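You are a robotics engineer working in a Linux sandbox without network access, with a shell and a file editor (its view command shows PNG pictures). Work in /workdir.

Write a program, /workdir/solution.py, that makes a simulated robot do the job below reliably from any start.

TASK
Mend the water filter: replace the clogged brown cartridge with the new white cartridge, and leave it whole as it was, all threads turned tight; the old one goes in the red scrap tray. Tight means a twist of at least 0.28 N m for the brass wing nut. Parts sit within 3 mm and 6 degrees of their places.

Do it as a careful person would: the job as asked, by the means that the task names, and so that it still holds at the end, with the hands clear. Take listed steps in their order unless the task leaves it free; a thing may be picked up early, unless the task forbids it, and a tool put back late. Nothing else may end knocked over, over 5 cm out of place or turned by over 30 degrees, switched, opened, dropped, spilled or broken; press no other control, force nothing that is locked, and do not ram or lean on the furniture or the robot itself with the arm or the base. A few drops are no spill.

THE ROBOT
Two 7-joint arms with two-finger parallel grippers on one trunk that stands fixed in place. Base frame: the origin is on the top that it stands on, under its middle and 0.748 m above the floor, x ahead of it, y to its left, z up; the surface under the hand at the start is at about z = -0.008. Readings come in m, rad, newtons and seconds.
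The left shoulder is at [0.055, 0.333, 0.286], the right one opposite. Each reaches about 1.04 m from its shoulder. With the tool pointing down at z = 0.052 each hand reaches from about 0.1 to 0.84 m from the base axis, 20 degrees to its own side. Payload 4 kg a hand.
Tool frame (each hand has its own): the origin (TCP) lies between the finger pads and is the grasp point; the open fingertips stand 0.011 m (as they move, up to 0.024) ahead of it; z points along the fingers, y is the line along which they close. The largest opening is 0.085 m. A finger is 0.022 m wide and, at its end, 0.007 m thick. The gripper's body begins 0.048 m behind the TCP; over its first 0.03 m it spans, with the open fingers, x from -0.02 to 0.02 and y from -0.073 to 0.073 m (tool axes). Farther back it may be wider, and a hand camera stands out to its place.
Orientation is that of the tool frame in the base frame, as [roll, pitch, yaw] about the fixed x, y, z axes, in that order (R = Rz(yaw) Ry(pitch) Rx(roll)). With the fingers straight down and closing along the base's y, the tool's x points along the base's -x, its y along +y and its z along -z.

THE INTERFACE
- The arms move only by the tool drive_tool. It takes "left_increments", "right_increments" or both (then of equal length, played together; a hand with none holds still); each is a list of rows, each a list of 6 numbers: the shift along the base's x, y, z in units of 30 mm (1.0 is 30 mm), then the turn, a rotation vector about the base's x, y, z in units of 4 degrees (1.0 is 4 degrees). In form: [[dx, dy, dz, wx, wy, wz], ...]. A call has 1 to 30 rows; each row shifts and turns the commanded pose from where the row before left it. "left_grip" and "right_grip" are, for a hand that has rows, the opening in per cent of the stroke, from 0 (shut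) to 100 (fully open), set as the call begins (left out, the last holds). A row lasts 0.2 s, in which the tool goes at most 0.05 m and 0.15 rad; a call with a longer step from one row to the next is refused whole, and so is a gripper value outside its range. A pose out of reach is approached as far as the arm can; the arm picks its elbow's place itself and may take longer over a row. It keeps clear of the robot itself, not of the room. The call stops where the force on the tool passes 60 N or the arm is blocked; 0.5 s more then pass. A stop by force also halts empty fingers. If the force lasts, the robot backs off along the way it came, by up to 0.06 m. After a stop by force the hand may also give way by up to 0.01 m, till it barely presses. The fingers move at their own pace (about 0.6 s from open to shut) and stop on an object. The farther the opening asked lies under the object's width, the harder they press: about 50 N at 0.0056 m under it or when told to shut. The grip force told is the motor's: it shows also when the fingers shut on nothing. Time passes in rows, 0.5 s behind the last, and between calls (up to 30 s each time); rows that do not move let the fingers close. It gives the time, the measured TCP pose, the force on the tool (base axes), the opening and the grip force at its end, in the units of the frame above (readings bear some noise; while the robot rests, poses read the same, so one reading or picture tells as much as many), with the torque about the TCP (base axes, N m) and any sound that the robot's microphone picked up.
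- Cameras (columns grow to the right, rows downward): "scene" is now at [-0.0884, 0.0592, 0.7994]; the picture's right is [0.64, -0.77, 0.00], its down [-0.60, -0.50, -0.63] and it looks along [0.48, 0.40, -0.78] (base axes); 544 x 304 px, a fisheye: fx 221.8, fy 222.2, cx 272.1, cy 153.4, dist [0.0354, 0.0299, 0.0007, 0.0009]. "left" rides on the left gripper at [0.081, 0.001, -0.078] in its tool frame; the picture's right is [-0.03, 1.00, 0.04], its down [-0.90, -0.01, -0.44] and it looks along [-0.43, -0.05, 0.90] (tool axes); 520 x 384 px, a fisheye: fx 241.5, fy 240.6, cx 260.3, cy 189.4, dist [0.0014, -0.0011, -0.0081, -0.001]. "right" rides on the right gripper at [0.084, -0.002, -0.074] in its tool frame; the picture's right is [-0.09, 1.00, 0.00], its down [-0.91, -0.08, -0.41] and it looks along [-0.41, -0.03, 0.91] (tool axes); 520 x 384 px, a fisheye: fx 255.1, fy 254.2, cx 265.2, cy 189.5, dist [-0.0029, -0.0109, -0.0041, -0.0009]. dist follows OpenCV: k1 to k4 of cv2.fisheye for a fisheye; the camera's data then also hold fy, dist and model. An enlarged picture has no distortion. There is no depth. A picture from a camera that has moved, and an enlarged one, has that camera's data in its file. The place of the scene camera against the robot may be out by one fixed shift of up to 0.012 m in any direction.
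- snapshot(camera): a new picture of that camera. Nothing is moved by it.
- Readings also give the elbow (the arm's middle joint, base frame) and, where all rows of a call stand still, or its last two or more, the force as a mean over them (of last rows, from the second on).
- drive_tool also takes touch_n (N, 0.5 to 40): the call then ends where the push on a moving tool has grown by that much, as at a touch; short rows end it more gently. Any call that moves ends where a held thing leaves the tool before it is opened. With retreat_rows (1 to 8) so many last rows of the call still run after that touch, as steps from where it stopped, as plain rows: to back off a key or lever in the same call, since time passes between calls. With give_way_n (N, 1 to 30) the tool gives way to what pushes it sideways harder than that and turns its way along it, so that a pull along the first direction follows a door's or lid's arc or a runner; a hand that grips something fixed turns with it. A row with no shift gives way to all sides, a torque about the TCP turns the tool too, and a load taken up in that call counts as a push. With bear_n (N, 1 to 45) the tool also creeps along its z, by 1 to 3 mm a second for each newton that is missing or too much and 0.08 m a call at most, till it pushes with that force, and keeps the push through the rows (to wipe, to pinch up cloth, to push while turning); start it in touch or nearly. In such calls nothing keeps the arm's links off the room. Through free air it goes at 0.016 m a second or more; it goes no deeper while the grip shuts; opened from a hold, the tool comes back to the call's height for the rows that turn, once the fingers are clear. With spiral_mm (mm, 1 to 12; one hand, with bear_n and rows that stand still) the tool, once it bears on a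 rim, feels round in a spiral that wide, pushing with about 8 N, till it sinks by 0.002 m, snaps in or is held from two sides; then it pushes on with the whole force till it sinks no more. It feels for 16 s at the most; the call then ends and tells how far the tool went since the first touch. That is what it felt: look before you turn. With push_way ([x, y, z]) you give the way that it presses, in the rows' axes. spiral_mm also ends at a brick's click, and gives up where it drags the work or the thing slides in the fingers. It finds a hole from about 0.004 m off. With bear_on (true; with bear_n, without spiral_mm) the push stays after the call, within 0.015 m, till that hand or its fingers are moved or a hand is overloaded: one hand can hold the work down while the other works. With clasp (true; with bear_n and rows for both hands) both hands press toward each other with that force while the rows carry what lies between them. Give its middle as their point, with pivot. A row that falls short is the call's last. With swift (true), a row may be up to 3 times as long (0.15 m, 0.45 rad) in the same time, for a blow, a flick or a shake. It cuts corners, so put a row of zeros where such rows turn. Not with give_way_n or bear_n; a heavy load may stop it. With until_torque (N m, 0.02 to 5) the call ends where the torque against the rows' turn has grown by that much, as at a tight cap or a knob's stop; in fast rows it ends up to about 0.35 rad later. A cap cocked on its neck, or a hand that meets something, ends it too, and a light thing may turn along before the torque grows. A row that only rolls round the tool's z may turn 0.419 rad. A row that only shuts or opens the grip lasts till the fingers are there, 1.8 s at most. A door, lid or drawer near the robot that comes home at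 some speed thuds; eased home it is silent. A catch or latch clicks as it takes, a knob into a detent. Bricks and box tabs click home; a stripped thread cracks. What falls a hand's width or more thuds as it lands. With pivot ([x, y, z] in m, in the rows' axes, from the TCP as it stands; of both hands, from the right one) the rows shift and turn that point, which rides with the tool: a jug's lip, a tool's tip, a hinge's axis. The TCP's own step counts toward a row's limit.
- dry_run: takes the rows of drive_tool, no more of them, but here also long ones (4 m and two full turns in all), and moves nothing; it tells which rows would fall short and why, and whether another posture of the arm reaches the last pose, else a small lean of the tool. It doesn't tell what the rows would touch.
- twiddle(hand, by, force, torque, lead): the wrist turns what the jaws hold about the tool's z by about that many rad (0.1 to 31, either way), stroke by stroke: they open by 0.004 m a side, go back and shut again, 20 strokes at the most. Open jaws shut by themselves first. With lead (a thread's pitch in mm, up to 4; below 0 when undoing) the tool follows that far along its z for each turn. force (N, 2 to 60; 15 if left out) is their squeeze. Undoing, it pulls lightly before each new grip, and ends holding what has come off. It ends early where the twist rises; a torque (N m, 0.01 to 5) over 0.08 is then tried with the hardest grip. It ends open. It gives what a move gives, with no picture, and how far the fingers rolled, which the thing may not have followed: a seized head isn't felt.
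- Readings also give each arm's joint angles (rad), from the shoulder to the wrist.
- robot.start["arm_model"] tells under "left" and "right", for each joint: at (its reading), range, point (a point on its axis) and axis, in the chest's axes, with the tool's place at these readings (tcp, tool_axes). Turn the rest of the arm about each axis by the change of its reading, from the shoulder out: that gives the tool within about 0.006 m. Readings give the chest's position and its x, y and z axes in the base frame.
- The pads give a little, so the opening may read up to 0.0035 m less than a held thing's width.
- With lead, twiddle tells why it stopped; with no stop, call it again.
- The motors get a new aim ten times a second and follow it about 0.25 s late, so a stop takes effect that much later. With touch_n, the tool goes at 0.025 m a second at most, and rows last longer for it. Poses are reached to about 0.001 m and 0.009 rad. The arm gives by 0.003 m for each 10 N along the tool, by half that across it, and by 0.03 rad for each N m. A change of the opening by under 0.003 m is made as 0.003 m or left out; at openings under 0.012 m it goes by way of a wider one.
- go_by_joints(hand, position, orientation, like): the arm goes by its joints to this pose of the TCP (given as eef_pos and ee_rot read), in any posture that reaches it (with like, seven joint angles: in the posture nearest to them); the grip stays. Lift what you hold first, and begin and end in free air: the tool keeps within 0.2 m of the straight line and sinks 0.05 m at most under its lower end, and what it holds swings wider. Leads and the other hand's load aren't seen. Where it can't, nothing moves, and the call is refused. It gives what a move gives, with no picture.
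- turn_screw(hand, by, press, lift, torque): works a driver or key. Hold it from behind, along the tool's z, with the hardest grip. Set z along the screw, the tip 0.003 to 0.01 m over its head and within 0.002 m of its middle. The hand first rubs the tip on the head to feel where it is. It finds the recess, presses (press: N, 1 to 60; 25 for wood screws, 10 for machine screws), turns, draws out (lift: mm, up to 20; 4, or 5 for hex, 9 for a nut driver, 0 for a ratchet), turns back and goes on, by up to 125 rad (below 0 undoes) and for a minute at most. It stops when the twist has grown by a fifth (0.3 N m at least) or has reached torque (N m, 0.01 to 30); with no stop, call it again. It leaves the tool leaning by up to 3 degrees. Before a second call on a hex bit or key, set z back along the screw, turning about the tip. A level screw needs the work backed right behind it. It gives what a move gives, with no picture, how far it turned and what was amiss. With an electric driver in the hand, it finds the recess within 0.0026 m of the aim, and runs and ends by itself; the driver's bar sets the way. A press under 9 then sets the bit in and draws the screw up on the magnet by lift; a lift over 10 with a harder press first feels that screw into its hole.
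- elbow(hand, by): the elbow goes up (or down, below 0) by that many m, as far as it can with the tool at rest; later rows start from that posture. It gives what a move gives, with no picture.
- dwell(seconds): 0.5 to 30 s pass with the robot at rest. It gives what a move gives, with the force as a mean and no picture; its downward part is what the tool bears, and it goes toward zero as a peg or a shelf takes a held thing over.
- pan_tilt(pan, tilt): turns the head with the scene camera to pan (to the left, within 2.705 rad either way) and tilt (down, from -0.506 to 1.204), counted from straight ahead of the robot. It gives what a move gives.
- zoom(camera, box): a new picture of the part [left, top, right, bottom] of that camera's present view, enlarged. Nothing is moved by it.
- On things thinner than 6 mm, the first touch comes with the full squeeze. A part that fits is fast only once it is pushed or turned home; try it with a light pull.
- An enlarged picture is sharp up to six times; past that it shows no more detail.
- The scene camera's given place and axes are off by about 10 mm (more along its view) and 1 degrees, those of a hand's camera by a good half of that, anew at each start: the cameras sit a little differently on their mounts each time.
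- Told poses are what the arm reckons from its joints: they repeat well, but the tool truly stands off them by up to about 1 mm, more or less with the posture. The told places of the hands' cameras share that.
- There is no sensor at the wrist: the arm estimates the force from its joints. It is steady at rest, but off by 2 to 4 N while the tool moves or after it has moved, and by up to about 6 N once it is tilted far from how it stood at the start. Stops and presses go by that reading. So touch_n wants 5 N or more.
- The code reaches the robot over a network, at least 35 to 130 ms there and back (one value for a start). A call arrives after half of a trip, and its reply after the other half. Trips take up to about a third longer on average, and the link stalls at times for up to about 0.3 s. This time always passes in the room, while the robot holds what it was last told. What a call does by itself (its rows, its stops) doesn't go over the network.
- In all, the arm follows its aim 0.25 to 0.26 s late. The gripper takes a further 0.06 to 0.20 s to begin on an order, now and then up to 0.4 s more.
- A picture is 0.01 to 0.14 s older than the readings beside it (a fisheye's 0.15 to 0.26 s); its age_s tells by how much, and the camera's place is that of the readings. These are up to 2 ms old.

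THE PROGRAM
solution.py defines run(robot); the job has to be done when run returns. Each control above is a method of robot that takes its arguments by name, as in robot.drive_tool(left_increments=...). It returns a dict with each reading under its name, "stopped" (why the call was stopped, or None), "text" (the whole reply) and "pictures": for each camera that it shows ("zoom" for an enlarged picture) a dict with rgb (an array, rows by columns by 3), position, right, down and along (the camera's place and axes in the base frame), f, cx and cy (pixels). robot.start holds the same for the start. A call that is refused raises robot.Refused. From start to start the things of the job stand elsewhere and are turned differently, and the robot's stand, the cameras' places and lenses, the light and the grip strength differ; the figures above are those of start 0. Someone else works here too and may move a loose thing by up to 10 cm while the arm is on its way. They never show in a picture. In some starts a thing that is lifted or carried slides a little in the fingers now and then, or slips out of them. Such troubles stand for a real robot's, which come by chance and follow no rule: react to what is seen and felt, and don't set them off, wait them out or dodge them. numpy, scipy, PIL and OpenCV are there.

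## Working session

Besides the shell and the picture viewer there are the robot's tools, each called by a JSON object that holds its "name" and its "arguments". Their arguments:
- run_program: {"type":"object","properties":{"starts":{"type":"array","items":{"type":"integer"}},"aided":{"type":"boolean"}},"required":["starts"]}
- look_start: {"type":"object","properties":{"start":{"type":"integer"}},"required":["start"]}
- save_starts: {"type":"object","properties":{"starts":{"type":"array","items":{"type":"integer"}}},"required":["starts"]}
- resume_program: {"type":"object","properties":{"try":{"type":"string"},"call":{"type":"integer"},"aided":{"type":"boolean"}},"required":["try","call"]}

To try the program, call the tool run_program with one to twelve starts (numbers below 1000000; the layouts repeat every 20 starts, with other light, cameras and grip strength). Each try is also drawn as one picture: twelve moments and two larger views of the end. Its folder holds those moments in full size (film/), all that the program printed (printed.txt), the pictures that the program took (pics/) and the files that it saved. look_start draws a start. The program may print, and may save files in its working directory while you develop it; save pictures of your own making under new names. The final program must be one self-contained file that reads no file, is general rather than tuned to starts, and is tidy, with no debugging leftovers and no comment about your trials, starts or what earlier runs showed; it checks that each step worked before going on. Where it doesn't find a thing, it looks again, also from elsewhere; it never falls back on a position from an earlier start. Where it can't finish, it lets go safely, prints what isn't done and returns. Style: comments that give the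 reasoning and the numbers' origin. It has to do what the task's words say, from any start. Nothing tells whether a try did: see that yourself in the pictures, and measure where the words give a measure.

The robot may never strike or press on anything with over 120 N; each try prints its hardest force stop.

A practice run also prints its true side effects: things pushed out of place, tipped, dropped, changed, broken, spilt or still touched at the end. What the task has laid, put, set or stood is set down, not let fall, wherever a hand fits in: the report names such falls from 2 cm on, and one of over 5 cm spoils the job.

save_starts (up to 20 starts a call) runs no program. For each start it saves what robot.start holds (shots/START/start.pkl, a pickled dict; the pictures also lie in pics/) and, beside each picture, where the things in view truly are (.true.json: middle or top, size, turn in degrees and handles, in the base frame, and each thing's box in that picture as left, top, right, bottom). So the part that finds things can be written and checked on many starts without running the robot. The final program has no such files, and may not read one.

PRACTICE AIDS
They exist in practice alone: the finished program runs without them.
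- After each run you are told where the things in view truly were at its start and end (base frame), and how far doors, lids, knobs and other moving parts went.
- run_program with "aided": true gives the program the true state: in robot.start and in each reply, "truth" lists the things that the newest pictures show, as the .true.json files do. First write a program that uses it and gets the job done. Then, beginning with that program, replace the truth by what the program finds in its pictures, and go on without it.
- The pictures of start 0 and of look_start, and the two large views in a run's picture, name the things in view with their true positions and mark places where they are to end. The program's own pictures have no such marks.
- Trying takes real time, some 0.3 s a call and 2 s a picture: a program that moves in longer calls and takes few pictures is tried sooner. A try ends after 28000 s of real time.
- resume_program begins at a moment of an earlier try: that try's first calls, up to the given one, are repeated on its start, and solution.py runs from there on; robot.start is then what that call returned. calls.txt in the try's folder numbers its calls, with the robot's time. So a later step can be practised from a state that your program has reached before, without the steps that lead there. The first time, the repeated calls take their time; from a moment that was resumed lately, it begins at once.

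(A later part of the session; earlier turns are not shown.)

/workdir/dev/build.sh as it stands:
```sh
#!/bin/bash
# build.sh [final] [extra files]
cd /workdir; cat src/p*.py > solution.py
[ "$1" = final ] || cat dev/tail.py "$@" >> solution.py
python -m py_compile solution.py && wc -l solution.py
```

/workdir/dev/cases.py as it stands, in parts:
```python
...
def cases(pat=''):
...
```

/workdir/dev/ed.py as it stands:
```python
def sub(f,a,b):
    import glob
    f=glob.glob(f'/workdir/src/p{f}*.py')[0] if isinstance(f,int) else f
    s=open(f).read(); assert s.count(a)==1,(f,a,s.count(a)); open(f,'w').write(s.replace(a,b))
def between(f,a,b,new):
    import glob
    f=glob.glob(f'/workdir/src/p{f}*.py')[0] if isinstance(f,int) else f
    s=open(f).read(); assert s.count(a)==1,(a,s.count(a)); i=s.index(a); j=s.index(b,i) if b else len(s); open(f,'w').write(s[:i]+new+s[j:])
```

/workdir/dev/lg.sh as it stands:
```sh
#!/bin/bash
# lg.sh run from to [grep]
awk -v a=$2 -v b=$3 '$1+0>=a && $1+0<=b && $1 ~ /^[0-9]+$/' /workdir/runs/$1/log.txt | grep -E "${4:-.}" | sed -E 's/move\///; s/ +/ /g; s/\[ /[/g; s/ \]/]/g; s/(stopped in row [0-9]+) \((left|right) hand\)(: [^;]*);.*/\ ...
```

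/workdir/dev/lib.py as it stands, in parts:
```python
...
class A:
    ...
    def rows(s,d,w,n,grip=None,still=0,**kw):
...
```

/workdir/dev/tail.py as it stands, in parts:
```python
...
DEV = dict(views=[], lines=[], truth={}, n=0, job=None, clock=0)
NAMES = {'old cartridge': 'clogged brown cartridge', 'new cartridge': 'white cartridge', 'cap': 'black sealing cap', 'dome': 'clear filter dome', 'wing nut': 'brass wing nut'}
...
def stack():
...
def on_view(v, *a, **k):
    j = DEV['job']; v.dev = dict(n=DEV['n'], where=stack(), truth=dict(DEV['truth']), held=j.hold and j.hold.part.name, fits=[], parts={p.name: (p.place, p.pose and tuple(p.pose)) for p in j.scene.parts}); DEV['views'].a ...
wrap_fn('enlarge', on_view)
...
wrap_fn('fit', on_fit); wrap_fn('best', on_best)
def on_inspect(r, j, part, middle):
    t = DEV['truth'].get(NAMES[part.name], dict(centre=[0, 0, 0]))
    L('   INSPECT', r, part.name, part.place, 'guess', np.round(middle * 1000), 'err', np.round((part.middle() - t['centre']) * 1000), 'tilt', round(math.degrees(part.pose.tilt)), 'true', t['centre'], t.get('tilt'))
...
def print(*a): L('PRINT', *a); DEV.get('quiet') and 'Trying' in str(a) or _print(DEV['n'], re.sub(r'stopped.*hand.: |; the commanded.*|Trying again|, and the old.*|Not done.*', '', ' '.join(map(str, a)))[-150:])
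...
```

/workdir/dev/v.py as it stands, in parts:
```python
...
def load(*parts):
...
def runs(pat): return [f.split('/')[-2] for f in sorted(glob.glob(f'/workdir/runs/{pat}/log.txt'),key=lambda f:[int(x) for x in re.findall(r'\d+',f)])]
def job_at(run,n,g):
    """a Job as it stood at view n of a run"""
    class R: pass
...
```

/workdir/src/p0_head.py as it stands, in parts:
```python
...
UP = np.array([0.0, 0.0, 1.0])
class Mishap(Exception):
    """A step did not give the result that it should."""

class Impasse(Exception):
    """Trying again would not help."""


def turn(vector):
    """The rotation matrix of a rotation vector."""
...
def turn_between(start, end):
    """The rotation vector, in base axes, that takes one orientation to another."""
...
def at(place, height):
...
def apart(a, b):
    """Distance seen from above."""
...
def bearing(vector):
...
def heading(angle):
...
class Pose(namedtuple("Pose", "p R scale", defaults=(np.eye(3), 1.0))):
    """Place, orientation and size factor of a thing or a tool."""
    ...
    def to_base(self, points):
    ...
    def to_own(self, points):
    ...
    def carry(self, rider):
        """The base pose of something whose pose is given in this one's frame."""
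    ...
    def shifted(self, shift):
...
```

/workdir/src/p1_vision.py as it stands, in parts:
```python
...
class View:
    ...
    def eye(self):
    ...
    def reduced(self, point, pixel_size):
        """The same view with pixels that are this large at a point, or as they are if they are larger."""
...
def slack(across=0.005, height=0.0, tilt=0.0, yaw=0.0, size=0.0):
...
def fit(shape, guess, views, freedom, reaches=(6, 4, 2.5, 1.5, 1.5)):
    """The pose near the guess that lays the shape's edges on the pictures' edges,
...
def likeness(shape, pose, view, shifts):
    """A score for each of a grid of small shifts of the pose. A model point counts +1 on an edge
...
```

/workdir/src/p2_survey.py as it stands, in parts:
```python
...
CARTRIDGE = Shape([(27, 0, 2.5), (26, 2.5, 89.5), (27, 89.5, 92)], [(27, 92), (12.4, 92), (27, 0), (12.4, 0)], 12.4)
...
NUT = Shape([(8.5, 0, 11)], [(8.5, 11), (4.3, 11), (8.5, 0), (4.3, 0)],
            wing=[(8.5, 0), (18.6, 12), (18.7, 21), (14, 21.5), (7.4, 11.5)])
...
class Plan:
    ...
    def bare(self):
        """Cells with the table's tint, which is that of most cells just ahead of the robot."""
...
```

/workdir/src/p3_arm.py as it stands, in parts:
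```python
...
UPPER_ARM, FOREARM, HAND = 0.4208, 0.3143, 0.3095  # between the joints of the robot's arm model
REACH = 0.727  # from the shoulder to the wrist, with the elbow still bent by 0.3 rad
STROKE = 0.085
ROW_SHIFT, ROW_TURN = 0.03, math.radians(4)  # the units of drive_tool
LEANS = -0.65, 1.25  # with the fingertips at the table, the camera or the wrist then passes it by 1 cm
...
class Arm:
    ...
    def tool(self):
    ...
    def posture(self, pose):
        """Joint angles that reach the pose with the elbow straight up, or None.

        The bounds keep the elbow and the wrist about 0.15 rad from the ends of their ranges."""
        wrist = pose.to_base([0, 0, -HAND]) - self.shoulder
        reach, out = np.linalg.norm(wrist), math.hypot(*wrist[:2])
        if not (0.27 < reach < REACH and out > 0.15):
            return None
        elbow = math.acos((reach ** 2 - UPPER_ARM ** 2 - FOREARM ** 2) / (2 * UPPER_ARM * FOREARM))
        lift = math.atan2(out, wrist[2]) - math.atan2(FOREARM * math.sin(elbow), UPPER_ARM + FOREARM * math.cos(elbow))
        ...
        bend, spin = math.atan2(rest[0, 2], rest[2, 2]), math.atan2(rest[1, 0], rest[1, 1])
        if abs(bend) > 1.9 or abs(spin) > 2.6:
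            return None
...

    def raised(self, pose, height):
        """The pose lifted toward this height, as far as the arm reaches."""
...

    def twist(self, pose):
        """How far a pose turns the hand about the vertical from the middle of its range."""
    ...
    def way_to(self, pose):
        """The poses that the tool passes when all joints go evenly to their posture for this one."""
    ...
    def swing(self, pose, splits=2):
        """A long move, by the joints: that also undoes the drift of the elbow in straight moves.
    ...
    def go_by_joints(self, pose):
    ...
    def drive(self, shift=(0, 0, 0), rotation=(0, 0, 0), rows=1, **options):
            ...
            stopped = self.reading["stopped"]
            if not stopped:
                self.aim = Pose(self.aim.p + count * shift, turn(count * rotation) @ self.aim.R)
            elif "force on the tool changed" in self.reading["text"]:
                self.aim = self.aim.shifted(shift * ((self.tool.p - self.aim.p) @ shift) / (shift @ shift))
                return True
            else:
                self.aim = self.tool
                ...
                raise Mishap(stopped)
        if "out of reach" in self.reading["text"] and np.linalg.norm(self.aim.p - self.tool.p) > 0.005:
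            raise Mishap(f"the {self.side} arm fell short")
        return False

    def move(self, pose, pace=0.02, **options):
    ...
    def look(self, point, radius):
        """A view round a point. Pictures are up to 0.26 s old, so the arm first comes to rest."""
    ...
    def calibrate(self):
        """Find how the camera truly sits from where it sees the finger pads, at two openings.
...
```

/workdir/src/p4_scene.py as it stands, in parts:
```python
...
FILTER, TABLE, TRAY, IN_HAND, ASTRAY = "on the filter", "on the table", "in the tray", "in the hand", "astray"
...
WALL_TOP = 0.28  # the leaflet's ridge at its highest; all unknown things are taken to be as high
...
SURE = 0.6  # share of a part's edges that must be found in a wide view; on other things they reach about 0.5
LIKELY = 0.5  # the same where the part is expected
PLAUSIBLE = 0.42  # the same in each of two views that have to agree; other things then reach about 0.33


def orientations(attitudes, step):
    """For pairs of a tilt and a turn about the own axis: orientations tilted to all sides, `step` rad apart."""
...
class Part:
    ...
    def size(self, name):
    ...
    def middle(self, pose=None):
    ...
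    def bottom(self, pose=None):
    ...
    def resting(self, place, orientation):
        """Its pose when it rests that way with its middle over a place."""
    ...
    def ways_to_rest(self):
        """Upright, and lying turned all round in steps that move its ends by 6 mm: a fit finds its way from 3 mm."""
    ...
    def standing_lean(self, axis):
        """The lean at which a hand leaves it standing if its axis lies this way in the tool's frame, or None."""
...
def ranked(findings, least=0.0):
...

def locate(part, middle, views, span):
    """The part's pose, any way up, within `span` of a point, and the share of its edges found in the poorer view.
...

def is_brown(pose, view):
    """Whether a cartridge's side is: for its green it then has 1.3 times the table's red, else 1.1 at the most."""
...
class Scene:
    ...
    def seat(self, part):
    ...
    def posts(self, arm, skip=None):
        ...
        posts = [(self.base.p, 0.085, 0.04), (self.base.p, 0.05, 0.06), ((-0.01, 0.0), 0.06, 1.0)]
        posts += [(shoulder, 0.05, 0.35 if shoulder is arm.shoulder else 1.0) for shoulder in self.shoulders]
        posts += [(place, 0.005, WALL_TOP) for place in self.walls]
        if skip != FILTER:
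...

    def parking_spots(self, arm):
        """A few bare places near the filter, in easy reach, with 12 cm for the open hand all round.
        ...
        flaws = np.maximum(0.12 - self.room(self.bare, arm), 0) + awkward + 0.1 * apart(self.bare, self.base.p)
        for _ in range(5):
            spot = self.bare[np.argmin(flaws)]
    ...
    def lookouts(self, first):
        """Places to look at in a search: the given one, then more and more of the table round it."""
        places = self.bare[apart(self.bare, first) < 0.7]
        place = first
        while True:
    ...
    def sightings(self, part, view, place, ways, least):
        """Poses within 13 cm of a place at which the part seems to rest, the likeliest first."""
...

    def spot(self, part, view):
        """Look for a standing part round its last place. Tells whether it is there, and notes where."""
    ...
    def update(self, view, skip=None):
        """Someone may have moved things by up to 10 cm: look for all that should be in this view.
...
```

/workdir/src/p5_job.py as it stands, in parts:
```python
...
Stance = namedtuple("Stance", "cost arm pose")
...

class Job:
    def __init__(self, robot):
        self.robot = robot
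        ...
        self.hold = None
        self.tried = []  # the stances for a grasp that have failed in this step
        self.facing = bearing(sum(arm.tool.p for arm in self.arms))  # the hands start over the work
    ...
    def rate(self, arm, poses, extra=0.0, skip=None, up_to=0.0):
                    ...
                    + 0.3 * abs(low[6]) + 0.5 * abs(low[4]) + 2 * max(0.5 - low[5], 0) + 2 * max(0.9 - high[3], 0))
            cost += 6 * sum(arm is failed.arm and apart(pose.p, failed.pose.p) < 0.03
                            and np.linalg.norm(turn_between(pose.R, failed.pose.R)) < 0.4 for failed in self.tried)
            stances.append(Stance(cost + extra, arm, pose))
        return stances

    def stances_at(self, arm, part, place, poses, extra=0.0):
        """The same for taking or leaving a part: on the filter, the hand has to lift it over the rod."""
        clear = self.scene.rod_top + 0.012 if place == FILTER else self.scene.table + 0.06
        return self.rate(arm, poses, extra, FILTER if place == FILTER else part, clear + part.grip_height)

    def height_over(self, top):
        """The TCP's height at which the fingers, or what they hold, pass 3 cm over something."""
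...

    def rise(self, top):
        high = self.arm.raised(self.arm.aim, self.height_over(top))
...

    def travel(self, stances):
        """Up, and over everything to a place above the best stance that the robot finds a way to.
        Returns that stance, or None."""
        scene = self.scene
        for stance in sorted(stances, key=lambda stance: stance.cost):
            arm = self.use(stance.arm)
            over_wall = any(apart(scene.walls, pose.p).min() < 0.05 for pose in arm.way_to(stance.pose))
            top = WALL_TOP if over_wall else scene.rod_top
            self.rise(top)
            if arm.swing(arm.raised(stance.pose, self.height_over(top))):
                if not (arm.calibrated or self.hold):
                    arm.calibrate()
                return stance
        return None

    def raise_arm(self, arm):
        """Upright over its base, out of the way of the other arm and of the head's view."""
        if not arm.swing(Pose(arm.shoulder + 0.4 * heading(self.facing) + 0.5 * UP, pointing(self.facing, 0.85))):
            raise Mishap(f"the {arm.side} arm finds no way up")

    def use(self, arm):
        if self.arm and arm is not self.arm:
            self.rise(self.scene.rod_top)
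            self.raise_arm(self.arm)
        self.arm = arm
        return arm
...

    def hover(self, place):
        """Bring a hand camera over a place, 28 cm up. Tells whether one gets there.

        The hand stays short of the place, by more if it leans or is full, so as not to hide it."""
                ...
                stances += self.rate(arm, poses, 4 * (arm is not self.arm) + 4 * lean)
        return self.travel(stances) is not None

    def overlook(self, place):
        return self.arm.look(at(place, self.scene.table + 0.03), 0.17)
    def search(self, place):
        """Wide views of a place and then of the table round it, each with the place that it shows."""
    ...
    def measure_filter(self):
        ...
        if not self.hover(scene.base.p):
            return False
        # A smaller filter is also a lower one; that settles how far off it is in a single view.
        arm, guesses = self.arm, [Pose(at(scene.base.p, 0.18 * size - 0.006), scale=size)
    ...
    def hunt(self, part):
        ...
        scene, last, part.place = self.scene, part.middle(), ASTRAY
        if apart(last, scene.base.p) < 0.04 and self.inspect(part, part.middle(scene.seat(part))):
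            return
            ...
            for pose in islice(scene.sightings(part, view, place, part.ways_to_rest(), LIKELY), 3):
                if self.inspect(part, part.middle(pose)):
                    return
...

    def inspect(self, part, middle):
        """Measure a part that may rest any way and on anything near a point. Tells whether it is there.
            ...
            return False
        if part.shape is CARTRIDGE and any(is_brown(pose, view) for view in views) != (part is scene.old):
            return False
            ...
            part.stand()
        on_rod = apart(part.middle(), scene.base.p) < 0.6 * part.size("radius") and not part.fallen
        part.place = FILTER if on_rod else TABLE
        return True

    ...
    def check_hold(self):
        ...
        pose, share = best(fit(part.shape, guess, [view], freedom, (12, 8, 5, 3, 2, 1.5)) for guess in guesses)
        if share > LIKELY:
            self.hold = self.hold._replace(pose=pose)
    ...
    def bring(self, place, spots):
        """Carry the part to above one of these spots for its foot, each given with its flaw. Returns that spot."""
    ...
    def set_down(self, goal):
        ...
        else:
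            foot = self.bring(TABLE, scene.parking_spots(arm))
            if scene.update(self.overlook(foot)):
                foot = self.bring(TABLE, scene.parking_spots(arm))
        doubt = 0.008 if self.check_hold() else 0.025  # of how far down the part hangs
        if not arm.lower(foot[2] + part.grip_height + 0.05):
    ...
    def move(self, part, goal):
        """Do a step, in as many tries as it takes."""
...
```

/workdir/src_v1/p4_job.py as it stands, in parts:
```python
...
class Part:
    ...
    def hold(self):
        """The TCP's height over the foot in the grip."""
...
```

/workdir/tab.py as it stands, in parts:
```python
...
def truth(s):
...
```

```bash
cd /workdir && Q=1 dev/lg.sh 022_start41 690 709 | sed 's/stops so far.*80 N//' | cut -c1-170; echo; Q=1 dev/lg.sh 022_start41 1177 1202 | sed 's/stops so far.*80 N//' | cut -c1-150 | grep -E 'STANCE|FIT|close_on|lower|let_go'; echo;  Q=1 dev/lg.sh 022_start41 1034 1078 | sed 's/stops so far.*80 N//' | cut -c1-150 | grep -E 'STANCE|REFUSED|close_on|check_hold'
```

```text
690 grasp/move l [106. 103.4 44.6] F [0 -2 1] T -0.37 w 43.2 q [0.9 0.7 -0.1 2.1 -0.4 0.9 -0.2] held[-1 0 16] tilt180 yaw66  
691 set_down/bring/rise/move l [106.8 103.3 249.3] F [0 0 0] T -0.29 w 43.2 q [0.9 0.3 -0.1 1.9 -0.3 1.5 -0.4] held[-1 0 16] tilt180 yaw66  
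692 set_down/bring/swing/swing/swing l [223.1 51.8 249.] F [-1 -1 1] T -0.01 w 43.2 q [0.9 0.2 -0.1 1.9 -0.1 1.2 -0.3] held[-1 0 16] tilt150 yaw70  
693 set_down/bring/swing/swing/swing l [330.8 -22.5 248.6] F [0 -1 -1] T 0.08 w 43.2 q [0.9 0.1 -0.1 2. 0.1 0.6 -0.1] held[-1 -1 16] tilt121 yaw78  
694 set_down/bring/swing/swing/swing l [339.6 -132.7 249.4] F [1 -1 -1] T 0.07 w 43.2 q [0.9 0.3 -0.1 2.2 0.9 -0.1 -0.5] held[-1 0 16] tilt96 yaw-82  
695 set_down/bring/swing/swing/swing l [137.4 -173.9 249.9] F [1 -1 -2] T -0.12 w 43.2 q [1. 0.5 0. 2.4 0.9 -1.1 -0.2] held[-1 0 17] tilt71 yaw-82  
695 STANCE 20 (9.6, 'left', 'lean', 1.25, 'twist', -0.4)
696 set_down/overlook/look l [137.8 -174. 250.2] F [1 -1 -2] T -0.11 w 43.2 q [1. 0.5 0. 2.4 0.9 -1.1 -0.2] held[-1 -1 16] tilt71 yaw-82  
698 FIT set_down/check_hold CAP [-7.6 0.1 6.6] tilt 37.3 s 0.979 share 0.7
699 set_down/lower/move l [137.9 -173.8 100.1] F [1 -1 0] T 0.0 w 43.2 q [1. 1. 0. 2.4 0.8 -1.5 0.2] held[-1 -1 17] tilt71 yaw-82  
700 set_down/lower/move l [138.3 -174.1 80.5] F [0 -2 -1] T 0.26 w 43.2 q [1. 1.1 0. 2.4 0.8 -1.5 0.2] held[-1 0 17] tilt71 yaw-82  
701 set_down/line_up/move l [141.4 -159.9 59.4] F [1 -1 -1] T 0.0 w 43.2 q [1. 1.2 0. 2.4 0.8 -1.6 0.3] held[-1 0 17] tilt71 yaw-82  
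702 set_down/lower/move l [141.7 -159.8 24.4] F [0 -1 -2] T 0.04 w 43.2 q [1. 1.3 0. 2.3 0.8 -1.6 0.3] held[-1 0 16] tilt71 yaw-82  
703 set_down/lower/move l [141.7 -159.9 19.4] F [0 -1 -1] T 0.15 w 43.2 q [1. 1.3 0. 2.3 0.8 -1.6 0.3] held[-1 0 17] tilt71 yaw-82  stopped in row 6: TOUC
704 set_down/lower/move l [141.6 -159.7 19.4] F [0 -2 0] T 0.07 w 43.2 q [1. 1.3 0. 2.3 0.8 -1.6 0.4] held[-1 0 16] tilt71 yaw-82  stopped in row 3: TOUCH
705 MOVED black sealing cap [0.138, -0.174, 0.013] -> [0.144, -0.147, 0.003] tilt 0
705 set_down/let_go/grip l [141.6 -159.7 19.3] F [0 -2 -1] T 0.05 w 77.7 q [1. 1.3 0. 2.3 0.8 -1.6 0.3]  
706 set_down/let_go/move l [141.7 -159.4 69.1] F [0 -1 -1] T -0.19 w 77.7 q [1. 1.2 0. 2.4 0.8 -1.6 0.3]  
707 find/hunt/search/hover/rise/move l [141.7 -159.5 101.2] F [-1 -1 -2] T -0.04 w 77.7 q [1. 1.1 0. 2.4 0.8 -1.5 0.3]  
708 MOVED white cartridge [0.292, -0.2, 0.037] -> [0.347, -0.203, 0.037] tilt 0
708 find/hunt/search/hover/swing/swing/swing l [331.4 -195.3 102.1] F [0 0 -2] T -0.01 w 77.7 q [1. 0.7 -0. 2.2 0.2 -0.6 1.]  
709 MOVED white cartridge [0.347, -0.203, 0.037] -> [0.352, -0.206, 0.037] tilt 0
709 find/hunt/search/hover/swing/swing/swing l [310.7 -225. 102.1] F [2 0 0] T -0.18 w 77.7 q [1.1 0.7 -0. 1.9 -0.2 0.1 1.5]  

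1177 STANCE 185 (26.3, 'right', 'lean', -0.18, 'twist', 1.24)
1179 grasp/lower/move r [419.7 -108.9 204.8] F [-2 0 4] T 0.07 w 70.8 q [0.6 0.4 -0. 1.7 0.2 1.1 1.]  
1180 grasp/lower/move r [419.5 -108.7 54.6] F [-2 0 2] T 0.02 w 70.8 q [0.7 0.7 -0. 1.9 0.2 0.7 0.9]  
1181 grasp/lower/move r [419.8 -108.3 40.2] F [-2 0 2] T 0.06 w 70.8 q [0.7 0.7 0. 1.9 0.3 0.7 0.9]  
1183 FIT grasp/sight NUT [436.2 -109.1 0.5] tilt 90.0 s 0.979 share 0.73
1186 grasp/lower/move r [420. -109.6 24.1] F [-2 -2 3] T -0.03 w 49.9 q [0.7 0.7 0. 1.9 0.3 0.6 0.9]  
1187 grasp/lower/move r [419.8 -109.2 14.8] F [-1 -2 4] T 0.04 w 49.9 q [0.7 0.8 0. 1.9 0.3 0.6 0.9]  stopped in row 6: TOUCH
1188 grasp/close_on/grip r [420.4 -108.4 18.1] F [-3 -2 8] T -0.03 w 17.1 q [0.7 0.7 0. 1.9 0.3 0.6 0.9]  
1191 STANCE 125 (2.5, 'right', 'lean', -0.18, 'twist', -1.2)
1194 FIT set_down/check_hold NUT [-1.4 8. 18.] tilt 90.6 s 0.979 share 0.75
1195 set_down/lower/move r [153.7 66.1 189.] F [-1 0 3] T -0.1 w 17.1 q [1.2 0.4 -0. 1.8 -0.2 1.1 -1.] held[0 -2 18] tilt90 yaw-4  
1196 set_down/lower/move r [154.5 65.9 71.1] F [-2 0 2] T -0.24 w 17.1 q [1.2 0.6 -0. 1.9 -0.2 0.7 -0.9] held[0 -3 18] tilt90 yaw-4  
1198 set_down/lower/move r [158.2 63.7 25.8] F [-1 0 4] T -0.01 w 17.1 q [1.2 0.7 -0.1 1.9 -0.2 0.6 -0.9] held[0 -3 19] tilt89 yaw-4  
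1199 set_down/lower/move r [158.2 64.1 17.9] F [-2 -2 3] T -0.11 w 17.1 q [1.2 0.7 -0.1 1.9 -0.2 0.6 -0.9] held[0 -2 18] tilt90 yaw-4  stopped in row 
1200 set_down/lower/move r [158.3 64.1 17.9] F [-1 -2 3] T -0.1 w 17.1 q [1.2 0.7 -0.1 1.9 -0.2 0.6 -0.9] held[0 -2 18] tilt90 yaw-4  stopped in row 3
1201 set_down/let_go/grip r [158.2 64.2 17.7] F [-2 -2 3] T -0.1 w 50.8 q [1.2 0.7 -0.1 1.9 -0.2 0.6 -0.9]  
1202 set_down/let_go/move r [158.3 63.9 43.7] F [-1 -2 0] T -0.22 w 51.3 q [1.2 0.7 -0. 1.9 -0.2 0.7 -0.9]  

1035 REFUSED grasp/swing left [0.152 -0.208 0.355] [1.5 0.7 0. 0.7 0.1 1.8 -2.3] it found no way there; nothing
1036 REFUSED grasp/swing/swing left [0.152 -0.208 0.355] [1.5 0.7 0. 0.7 0.1 1.8 -2.3] it found no way there; nothing
1037 REFUSED grasp/swing/swing/swing left [0.152 -0.208 0.355] [1.5 0.7 0. 0.7 0.1 1.8 -2.3] it found no way there; nothing
1037 REFUSED grasp/swing left [0.151 -0.209 0.257] [1.5 0.7 0. 1. 0.1 1.5 0.8] it found no way there; nothing
1038 REFUSED grasp/swing/swing left [0.151 -0.209 0.257] [1.5 0.7 0. 1. 0.1 1.5 0.8] it found no way there; nothing
1039 REFUSED grasp/swing/swing/swing left [0.151 -0.209 0.257] [1.5 0.7 0. 1. 0.1 1.5 0.8] it found no way there; nothing
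1039 REFUSED grasp/swing left [0.15 -0.21 0.257] [1.5 0.8 0. 0.9 0.2 1.7 -2.4] it found no way there; nothing
1040 REFUSED grasp/swing/swing left [0.15 -0.21 0.257] [1.5 0.8 0. 0.9 0.2 1.7 -2.4] it found no way there; nothing
1040 REFUSED grasp/swing/swing/swing left [0.163 -0.21 0.27] [1.5 0.8 0. 0.9 0.2 1.7 -1.7] it found no way there; nothing
1040 REFUSED grasp/swing left [0.15 -0.21 0.257] [1.5 0.8 0. 0.9 0.2 1.7 0.8] it found no way there; nothing
1040 REFUSED grasp/swing/swing left [0.162 -0.21 0.27] [1.5 0.8 0. 0.9 0.2 1.7 -0.2] it found no way there; nothing
1041 REFUSED grasp/swing/swing/swing left [0.162 -0.21 0.27] [1.5 0.8 0. 0.9 0.2 1.7 -0.2] it found no way there; nothing
1041 REFUSED grasp/swing left [0.148 -0.212 0.251] [1.6 0.9 0. 0.7 0.3 1.9 0.8] it found no way there; nothing
1041 REFUSED grasp/swing/swing left [0.161 -0.212 0.263] [1.5 0.8 0. 0.8 0.3 1.8 0.1] it found no way there; nothing
1041 REFUSED grasp/swing/swing/swing left [0.166 -0.211 0.27] [1.5 0.8 0. 0.8 0.2 1.7 -0.3] it found no way there; nothing
1041 REFUSED grasp/swing left [0.149 -0.212 0.257] [1.6 0.9 0. 0.7 0.3 1.9 -2.4] it found no way there; nothing
1041 REFUSED grasp/swing/swing left [0.161 -0.211 0.266] [1.5 0.8 0. 0.8 0.2 1.8 -1.5] it found no way there; nothing
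1041 REFUSED grasp/swing/swing/swing left [0.166 -0.211 0.271] [1.5 0.8 0. 0.8 0.2 1.7 -1.1] it found no way there; nothing
1041 STANCE 6 None
1053 STANCE 6 (27.3, 'left', 'lean', 0.14, 'twist', 2.24)
1062 grasp/close_on/grip l [151.8 -209. 45.2] F [0 -1 2] T 0.23 w 32.8 q [1.5 0.9 0. 1.3 0.1 1. -2.4]  
1065 STANCE 125 (1.7, 'left', 'lean', 0.14, 'twist', 0.0)
1068 FIT set_down/check_hold DOME [126.8 0.2 32.6] tilt 98.3 s 0.979 share 0.91
```

```bash
cd /workdir/dev && python -c "
import pickle
s=pickle.load(open('/workdir/shots/0/start.pkl','rb')); print(s['arm_model']['left']['range'], s['arm_model']['right']['range'])"; python ../tab.py 0 8 14 | cut -c1-200 | grep -i white
```

```text
[[-3.05433, 3.05433], [-2.19911, 2.19911], [-3.05433, 3.05433], [0.03491, 2.53073], [-3.05433, 3.05433], [-2.04204, 2.04204], [-3.05433, 3.05433]] [[-3.05433, 3.05433], [-2.19911, 2.19911], [-3.05433, 3.05433], [0.03491, 2.53073], [-3.05433, 3.05433], [-2.04204, 2.04204], [-3.05433, 3.05433]]Traceback (most recent call last):
  File "/workdir/dev/../tab.py", line 10, in <module>
    st=pickle.load(open(f'shots/{s}/start.pkl','rb'))
                   ~~~~^^^^^^^^^^^^^^^^^^^^^^^^^^^^^
FileNotFoundError: [Errno 2] No such file or directory: 'shots/0/start.pkl'
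```

```bash
cd /workdir/dev && cat > e.py <<'E'
from ed import *
sub(0,'''class Impasse(Exception):''','''class Shortfall(Mishap):
    """An arm could not follow its rows."""


class Impasse(Exception):''')
sub(3,'''        The bounds keep the elbow and the wrist about 0.15 rad from the ends of their ranges."""
''','''        The bounds keep the elbow and the wrist about 0.15 rad from the ends of their ranges,
        also where a low wrist passes the shoulder on its way up."""
''')
sub(3,'''        if not (0.27 < reach < REACH and out > 0.15):
''','''        if reach > REACH or math.hypot(out, max(wrist[2], 0)) < 0.27 or out < 0.15:
''')
sub(3,'abs(spin) > 2.6:','abs(spin) > 2.8:')
between(3,'''    def raised(self, pose, height):''','''    def twist(''','''    def raised(self, pose, height, leeway=0.0):
        """The pose lifted toward this height as far as the arm reaches,
        if it may give way by `leeway` toward the shoulder or away from it."""
        outward = heading(bearing(pose.to_base([0, 0, -HAND]) - self.shoulder))
        asides = sorted(np.arange(-leeway, leeway + 0.005, 0.01), key=abs)
        lifted = (pose.shifted(lift * UP + aside * outward)
                  for lift in np.arange(height - pose.p[2], 0, -0.004) for aside in asides)
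        return next((high for high in lifted if self.posture(high)), pose)

    def rise(self, height):
        """Straight up as far as that goes, and the rest of the way aslant."""
        high = self.raised(self.aim, height)
        if high.p[2] > self.aim.p[2] + 0.002:
            with suppress(Shortfall):
                self.move(high)
        high = self.raised(self.aim, height, LEEWAY)
        if high.p[2] > self.aim.p[2] + 0.01:
            self.go_by_joints(high)

''')
sub(3,'''STROKE = 0.085
''','''LEEWAY = 0.12  # a hand at the end of its reach has to come in by this much to get over the leaflet
STROKE = 0.085
''')
sub(3,'''            if not stopped:
                self.aim = Pose(self.aim.p + count * shift, turn(count * rotation) @ self.aim.R)
''','''            if not stopped:
                self.aim = Pose(self.aim.p + count * shift, turn(count * rotation) @ self.aim.R)
                if "out of reach" in self.reading["text"] and np.linalg.norm(self.aim.p - self.tool.p) > 0.005:
                    self.aim = self.tool
                    raise Shortfall(f"the {self.side} arm fell short")
''')
sub(3,'''        if "out of reach" in self.reading["text"] and np.linalg.norm(self.aim.p - self.tool.p) > 0.005:
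            raise Mishap(f"the {self.side} arm fell short")
        return False
''','''        return False
''')
sub(4,'''        posts += [(shoulder, 0.05, 0.35 if shoulder is arm.shoulder else 1.0) for shoulder in self.shoulders]
''','''        posts += [(place, 0.05, 0.35) if place is arm.shoulder else (place, 0.065, 1.0) for place in self.shoulders]
''')
between(4,'''    def parking_spots(self, arm):''','''        for _ in range(5):''','''    def parking_spots(self, arm, room):
        """A few bare places near the filter, in easy reach, with so much room all round.
        Each comes with the length by which it falls short of that."""
        awkward = np.maximum(np.abs(apart(self.bare, arm.shoulder) - 0.46) - 0.09, 0)
        flaws = np.maximum(room - self.room(self.bare, arm), 0) + awkward + 0.1 * apart(self.bare, self.base.p)
''')
sub(4,'''        """Places to look at in a search: the given one, then more and more of the table round it."""
        places = self.bare[apart(self.bare, first) < 0.7]
''','''        """Places to look at in a search: the given one, then more and more of the table round the filter."""
        places = self.bare[apart(self.bare, self.base.p) < 0.48]
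''')
sub(5,'''class Job:
''','''def resemblance(arm, pose, stances):
    """A cost for each of these stances that holds the same hand at the same place, pointing or turned the same way."""
    return sum(3 * np.count_nonzero((pose.R * other.pose.R).sum(axis=0)[1:] > [0.9, 0.97]) for other in stances
               if other.arm is arm and np.linalg.norm(pose.p - other.pose.p) < 0.04)


class Job:
''')
sub(5,'''            cost += 6 * sum(arm is failed.arm and apart(pose.p, failed.pose.p) < 0.03
                            and np.linalg.norm(turn_between(pose.R, failed.pose.R)) < 0.4 for failed in self.tried)
            stances.append(Stance(cost + extra, arm, pose))
''','''            stances.append(Stance(cost + extra + resemblance(arm, pose, self.tried), arm, pose))
''')
sub(5,'# the stances for a grasp that have failed in this step','# the stances for grasps and close looks that have led to nothing in this step')
between(5,'''    def rise(self, top):''','''    def raise_arm(''','''    def travel(self, stances):
        """Up, and over everything to a place above the best stance that the robot finds a way to.
        Returns that stance, or None."""
        scene, refused = self.scene, []
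        while stances and len(refused) < 10:
            stance = min(stances, key=lambda s: s.cost + resemblance(s.arm, s.pose, refused))
            arm = self.use(stance.arm)
            over_wall = any(apart(scene.walls, pose.p).min() < 0.05 for pose in arm.way_to(stance.pose))
            height = self.height_over(WALL_TOP if over_wall else scene.rod_top)
            arm.rise(height)
            if arm.swing(arm.raised(stance.pose, height, LEEWAY)):
                if apart(arm.aim.p, stance.pose.p) > 0.001:
                    arm.move(arm.raised(stance.pose, height))
                if not (arm.calibrated or self.hold):
                    arm.calibrate()
                return stance
            refused.append(stance)
        return None

''')
sub(5,'''            self.rise(self.scene.rod_top)
            self.raise_arm(self.arm)
''','''            self.arm.rise(self.height_over(self.scene.rod_top))
            self.raise_arm(self.arm)
''')
sub(5,'''        self.rise(self.scene.rod_top)

''','''        arm.rise(self.height_over(self.scene.rod_top))

''')
sub(5,'''    def hover(self, place):
        """Bring a hand camera over a place, 28 cm up. Tells whether one gets there.
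''','''    def hovering_stances(self, place):
        """For bringing a hand camera over a place, 28 cm up.
''')
sub(5,'''        return self.travel(stances) is not None

''','''        return stances

    def hover(self, place):
        return self.travel(self.hovering_stances(place)) is not None

''')
sub(5,'self.inspect(part, part.middle(scene.seat(part)))','self.inspect(part, scene.seat(part))')
sub(5,'self.inspect(part, part.middle(pose))','self.inspect(part, pose)')
between(5,'''    def inspect(self, part, middle):''','''        if part.shape is CARTRIDGE and any(''','''    def look_twice(self, point, radius):
        """Two views of a point: from 18 cm apart, with it near their middle and nothing in front of it."""
        views, posts = [], self.scene.posts(self.arms[0])

        def flaw(camera):
            line = np.linspace(point, camera.p, 12)[:, None]
            hidden = ((apart(line, posts) < posts[:, 2] + 0.02) & (line[..., 2] < posts[:, 3])).any(axis=1)
            return (2 * hidden.sum() + 20 * apart(camera.to_own(point), (0, 0))
                    + 100 * sum(max(0.18 - apart(camera.p, view.eye), 0) for view in views))

        for _ in range(2):
            stances = chain(*(self.hovering_stances(point + 0.09 * heading(angle)) for angle in range(6)))
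            stance = self.travel([s._replace(cost=s.cost + flaw(s.pose.carry(s.arm.mount))) for s in stances])
            if stance:
                self.tried.append(stance)
                views.append(self.arm.look(point, radius))
        return views

    def inspect(self, part, guess):
        """Measure a part that may rest any way and on anything near a guess. Tells whether it is there."""
        scene, views = self.scene, self.look_twice(part.middle(guess), part.size("height") / 2 + 0.04)
        pose = views and scene.locate(part, guess, views)
        if not pose:
            return False
''')
sub(5,'''        on_rod = apart(part.middle(), scene.base.p) < 0.6 * part.size("radius") and not part.fallen
        part.place = FILTER if on_rod else TABLE
''','''        part.place = FILTER if scene.on_rod(part, part.pose) else TABLE
''')
sub(5,'''            foot = self.bring(TABLE, scene.parking_spots(arm))
            if scene.update(self.overlook(foot)):
                foot = self.bring(TABLE, scene.parking_spots(arm))
''','''            # The open hand needs 12 cm all round, and 20 cm if it has to come back and lean to right the part.
            room = 0.2 if part.standing_lean(self.hold.pose.R[:, 2]) is None else 0.12
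            foot = self.bring(TABLE, scene.parking_spots(arm, room))
            if scene.update(self.overlook(foot)):
                foot = self.bring(TABLE, scene.parking_spots(arm, room))
''')
between(4,'def locate(part, middle, views, span):','def is_brown(','''def tumbled(part, middle, views):
    """The poses, any way up and near a point, in which the part best matches the views.

    All poses are first scored on a grid, in pictures so coarse that the steps of that grid don't matter."""
    span = part.diagonal / 5
    steps = np.linspace(-span, span, 17)
    shifts = np.stack(np.meshgrid(steps, steps, steps), axis=-1).reshape(len(steps), -1, 3)
    coarse = [view.reduced(middle, span / 16) for view in views]
    angles = range(0, 181, 10)
    attitudes = [(0, angle) for angle in angles] + part.falls if part.shape is NUT else [(angle, 0) for angle in angles]
    scored = []
    for orientation in orientations(np.radians(attitudes), math.radians(10)):
        pose = part.pose._replace(R=orientation)
        pose = pose.shifted(middle - part.middle(pose))
        score = sum(likeness(part.shape, pose, view, shifts) for view in coarse)
        scored.append((pose.shifted(shifts.reshape(-1, 3)[score.argmax()]), score.max()))
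    for pose in ranked(scored)[:16]:
        for pictures in (coarse, views):
            pose, _ = fit(part.shape, pose, pictures, slack(0.01, 0.01, 0.15, 0.15))
        yield pose


def agreement(shape, pose, views):
    """The share of the edges found in the poorer view. Views from afar disagree by a
    millimetre or two, so each may shift the shape by that much."""
    return min(fit(shape, pose, [view], slack(0.001, 0.001, 0.03, 0.03))[1] for view in views)


''')
sub(4,'''    def spot(self, part, view):''','''    def on_rod(self, part, pose):
        return apart(part.middle(pose), self.base.p) < 0.6 * part.size("radius") and math.sin(pose.tilt) < 0.5

    def locate(self, part, guess, views):
        """The part's pose from two views round a guess, or None if it is not there.

        The views tell its height only to about 5 mm, so the guess is kept unless another pose fits clearly better."""
        pose, _ = fit(part.shape, guess, views, slack(0.01, 0.001, yaw=0.15))
        findings = [(pose, agreement(part.shape, pose, views) + 0.05)]
        for pose in tumbled(part, part.middle(guess), views):
            # Off the rod, it is borne by the table or something low.
            if self.on_rod(part, pose) or -0.012 < part.bottom(pose) - self.table < 0.03:
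                sunk = max(self.table - part.bottom(pose), 0)
                findings.append((pose.shifted(sunk * UP), agreement(part.shape, pose, views)))
        pose, share = best(findings)
        return pose if share > PLAUSIBLE else None

    def spot(self, part, view):''')
sub('tail.py','def on_inspect(r, j, part, middle):','def on_inspect(r, j, part, guess):\n    middle = part.middle(guess); DEV["views"][-1].dev.update(guess=tuple(guess), part=part.name, found=r)')
sub('tail.py',"DEV['views'].append(v)","w = copy.copy(v); w.__dict__ = v.__dict__; DEV['views'].append(v)\n    for old in DEV['views'][8:-6]: old.rgb = old.edges = None")
E
python e.py && sed -i "s/w = copy.copy(v); w.__dict__ = v.__dict__; //" tail.py && cat > loc.py <<'E'
from cases import *
_best=best
def best(f):
    f=list(f); G['f']=f; return _best(f)
G={}
def guess_for(s,part,vs,v,m):
    w=[x for x in vs if x.n<v.n and 'overlook' in x.where][-1]
    S=[p for p in s.sightings(part,w,at(m,s.table),part.ways_to_rest(),.4) if apart(part.middle(p),m)<.02]
    return S[0] if S else part.resting(at(m,s.table),part.ways_to_rest()[1])
def cases22(pat):
    for run in runs('022*'):
        for l in open(f'/workdir/runs/{run}/log.txt'):
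            if 'INSPECT' not in l: continue
            n=int(l.split()[0]); k=[k for k in NAMES if f' {k} ' in l][0]; tag=f'{run[-2:]}n{n} {k}'
            m=np.array([float(x) for x in re.search(r'guess \[(.*?)\]',l)[1].split()])/1000; t=eval(re.search(r'true (\[.*?\])',l)[1])
            tag+=' THERE' if apart(m,t)<.03 else ' absent'
            if not re.search(pat,tag): continue
            try: j,s,v,vs=job_at(run,n,globals())
            except IndexError: continue
            i=vs.index(v); part=[p for p in s.parts if p.name==k][0]
            views=[x for x in vs[i-1:i+1] if 'inspect' in x.where and (x is v or not x.fits)]
            if not views: continue
            yield tag,s,part,s.seat(part) if m[2]>.08 else guess_for(s,part,vs,v,m),views,v.truth[NAMES[k]]
    for tag,j,s,part,wide,views,t,m in cases(''):
        tag='old'+tag+' THERE'
        if not re.search(pat,tag): continue
        S=[p for p in s.sightings(part,views[0],at(m,s.table),part.ways_to_rest(),.3) if apart(part.middle(p),m)<.03]
        yield tag,s,part,s.seat(part) if apart(m,s.base.p)<.04 else S[0] if S else part.resting(at(m,s.table),np.eye(3)),views,t
for tag,s,part,g,views,t in cases22(sys.argv[1]):
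    p=s.locate(part,g,views); f=G['f']; q,sh=_best(f)
    print(f"{tag:30s} {len(views)} guess {f[0][1]-.05:.2f} free {_best(f[1:])[1]:.2f}", *([np.round((part.middle(q)-t['centre'])*1000).astype(int), f"{round(math.degrees(q.tilt))}/{t['tilt']}"] if 'THERE' in tag else [np.round((part.middle(q)-part.middle(g))*1000).astype(int)]*(sh>.4)),flush=True)
E
export OMP_NUM_THREADS=1 OPENBLAS_NUM_THREADS=1; (timeout 560 python loc.py 'THERE' > /tmp/a.txt 2>&1 &); timeout 560 python loc.py 'absent' > /tmp/b.txt 2>&1; sleep 5; cat /tmp/a.txt | awk '{$1=$1};1' | sed 's/ THERE//; s/guess //; s/free //'; grep '\[' /tmp/b.txt | awk '{$1=$1};1'; wc -l /tmp/b.txt; tail -3 /tmp/b.txt
```

```text
Traceback (most recent call last):
File "/workdir/dev/loc.py", line 30, in <module>
p=s.locate(part,g,views); f=G['f']; q,sh=_best(f)
~^^^^^
KeyError: 'f'
p=s.locate(part,g,views); f=G['f']; q,sh=_best(f)
5 /tmp/b.txt
    p=s.locate(part,g,views); f=G['f']; q,sh=_best(f)
                                ~^^^^^
KeyError: 'f'
```

```bash
cd /workdir/dev && sed -i "s/^G={}/G={}; sys.modules['cases'].best=best/" loc.py; export OMP_NUM_THREADS=1 OPENBLAS_NUM_THREADS=1; timeout 570 python loc.py 'THERE' > /tmp/a.txt 2>&1 & timeout 570 python loc.py 'absent' > /tmp/b.txt 2>&1; wait; cat /tmp/a.txt | awk '{$1=$1};1' | sed 's/ THERE//; s/guess //; s/free //'; echo; grep '\[' /tmp/b.txt | awk '{$1=$1};1'; wc -l /tmp/b.txt; tail -1 /tmp/b.txt
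```

```text
41n136 wing nut 2 0.57 0.66 [3 1 3] 91/90
41n154 wing nut 2 0.56 0.68 [3 1 3] 98/90
41n341 wing nut 2 0.58 0.63 [-1 1 4] 90/90
41n382 dome 2 0.84 0.85 [-1 1 1] 0/0
41n485 dome 2 0.71 0.72 [-3 1 -1] 90/93
41n552 cap 2 0.62 0.65 [-2 2 2] 180/180
41n589 cap 2 0.64 0.66 [-2 1 2] 180/180
41n624 cap 2 0.56 0.66 [-2 0 3] 178/180
41n659 cap 2 0.65 0.68 [-2 1 2] 180/180
41n678 cap 2 0.71 0.69 [-1 2 3] 180/180
41n718 cap 2 0.84 0.85 [ 1 0 -2] 0/0
41n752 old cartridge 2 0.76 0.77 [-2 2 2] 90/90
41n847 new cartridge 2 0.81 0.81 [0 2 1] 0/0
41n934 cap 2 0.82 0.82 [1 1 1] 0/0
41n1034 dome 2 0.67 0.70 [-1 0 1] 90/90
41n1052 dome 2 0.80 0.80 [1 0 1] 90/90
41n1086 dome 2 0.74 0.75 [1 1 1] 90/90
41n1176 wing nut 2 0.58 0.52 [-2 2 1] 90/90
41n1336 wing nut 2 0.56 0.59 [1 2 0] 90/90
43n121 wing nut 2 0.55 0.56 [0 2 0] 123/121
43n156 wing nut 2 0.70 0.63 [ 1 2 -2] 90/90
43n165 wing nut 2 0.68 0.63 [1 3 2] 90/90
43n229 dome 2 0.24 0.79 [0 0 0] 21/21
43n283 cap 2 0.60 0.74 [-6 -7 -6] 176/134
43n325 cap 2 0.77 0.79 [-1 1 0] 0/0
43n359 old cartridge 2 0.68 0.43 [1 1 2] 90/90
43n412 old cartridge 2 0.73 0.73 [0 2 1] 90/90
43n514 new cartridge 2 0.78 0.80 [1 3 0] 0/0
43n581 cap 2 0.06 0.18 [10 3 16] 82/0
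52n105 wing nut 2 0.75 0.71 [ 1 1 -1] 90/90
52n163 dome 2 0.24 0.90 [0 0 0] 21/21
52n228 cap 2 0.85 0.85 [0 1 0] 0/0
52n246 cap 2 0.86 0.86 [0 1 0] 0/0
52n264 cap 2 0.85 0.85 [0 1 0] 0/0
52n284 cap 2 0.85 0.86 [0 0 0] 0/0
52n304 cap 2 0.87 0.87 [0 1 0] 0/0
52n324 cap 2 0.85 0.86 [0 1 0] 0/0
58n123 wing nut 2 0.71 0.72 [ 3 -2 -1] 0/0
58n150 dome 2 0.60 0.44 [-3 -2 -3] 90/90
58n186 dome 2 0.61 0.61 [-2 -1 -4] 90/90
58n211 dome 2 0.74 0.74 [ 0 1 -2] 90/90
58n240 dome 2 0.72 0.74 [ 0 2 -2] 90/90
58n262 dome 2 0.62 0.25 [-2 -1 -4] 90/90
58n271 dome 2 0.59 0.46 [-3 -1 -5] 90/90
58n355 dome 2 0.60 0.29 [-2 0 -3] 90/90
58n378 dome 2 0.60 0.24 [-2 -1 -4] 90/90
58n550 dome 2 0.44 0.28 [-1 -2 -8] 90/90
58n680 dome 2 0.44 0.47 [-1 -2 -8] 90/90
58n1034 dome 2 0.57 0.47 [-3 -2 -5] 90/90
58n1062 dome 2 0.55 0.51 [-3 -2 -6] 90/90
old20 wing nut 2 0.61 0.61 [-1 0 0] 123/121
old20 dome 2 0.21 0.82 [-1 -1 1] 21/20
old22 wing nut 2 0.56 0.56 [-1 -1 0] 123/121
old22 dome 2 0.61 0.61 [-1 -1 -1] 90/90
old22 cap 2 0.12 0.76 [ 0 -1 2] 18/18
old22 old cartridge 2 0.70 0.74 [0 0 1] 90/90
old22 new cartridge 2 0.76 0.77 [-1 -1 0] 0/0
old23 wing nut 2 0.56 0.67 [ 1 -1 1] 90/90
old23 dome 2 0.60 0.66 [0 0 2] 93/93
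old23 cap 2 0.76 0.76 [1 0 0] 0/0
old23 old cartridge 2 0.68 0.69 [ 0 -1 -1] 90/90
old23 new cartridge 2 0.66 0.42 [0 0 0] 90/93
old24 wing nut 2 0.58 0.56 [1 0 1] 90/90

41n182 wing nut absent 1 guess 0.08 free 0.44 [-7 8 1]
41n420 dome absent 2 guess 0.22 free 0.43 [ 0 5 -42]
41n452 dome absent 2 guess 0.24 free 0.42 [ 0 5 -42]
41n476 dome absent 2 guess 0.23 free 0.40 [ -1 10 -37]
41n1010 dome absent 2 guess 0.25 free 0.55 [-19 -3 34]
58n156 dome absent 2 guess 0.09 free 0.64 [-19 -45 5]
58n286 dome absent 2 guess 0.30 free 0.50 [ 22 -36 27]
62 /tmp/b.txt
58n671 dome absent             2 guess 0.10 free 0.18
```

```bash
cd /workdir/dev && cat > e.py <<'E'
from ed import *
sub(4,'''PLAUSIBLE = 0.42  # the same in each of two views that have to agree; other things then reach about 0.33
''','')
sub(4,'# the same where the part is expected','# the same where the part is expected, or has to agree with two views')
sub(4,'views) + 0.05)]','views) + 0.08)]')
sub(4,'share > PLAUSIBLE','share > LIKELY')
E
python e.py; cd ..; cp -r src src_v3; dev/build.sh
```

```text
1669 solution.py
```

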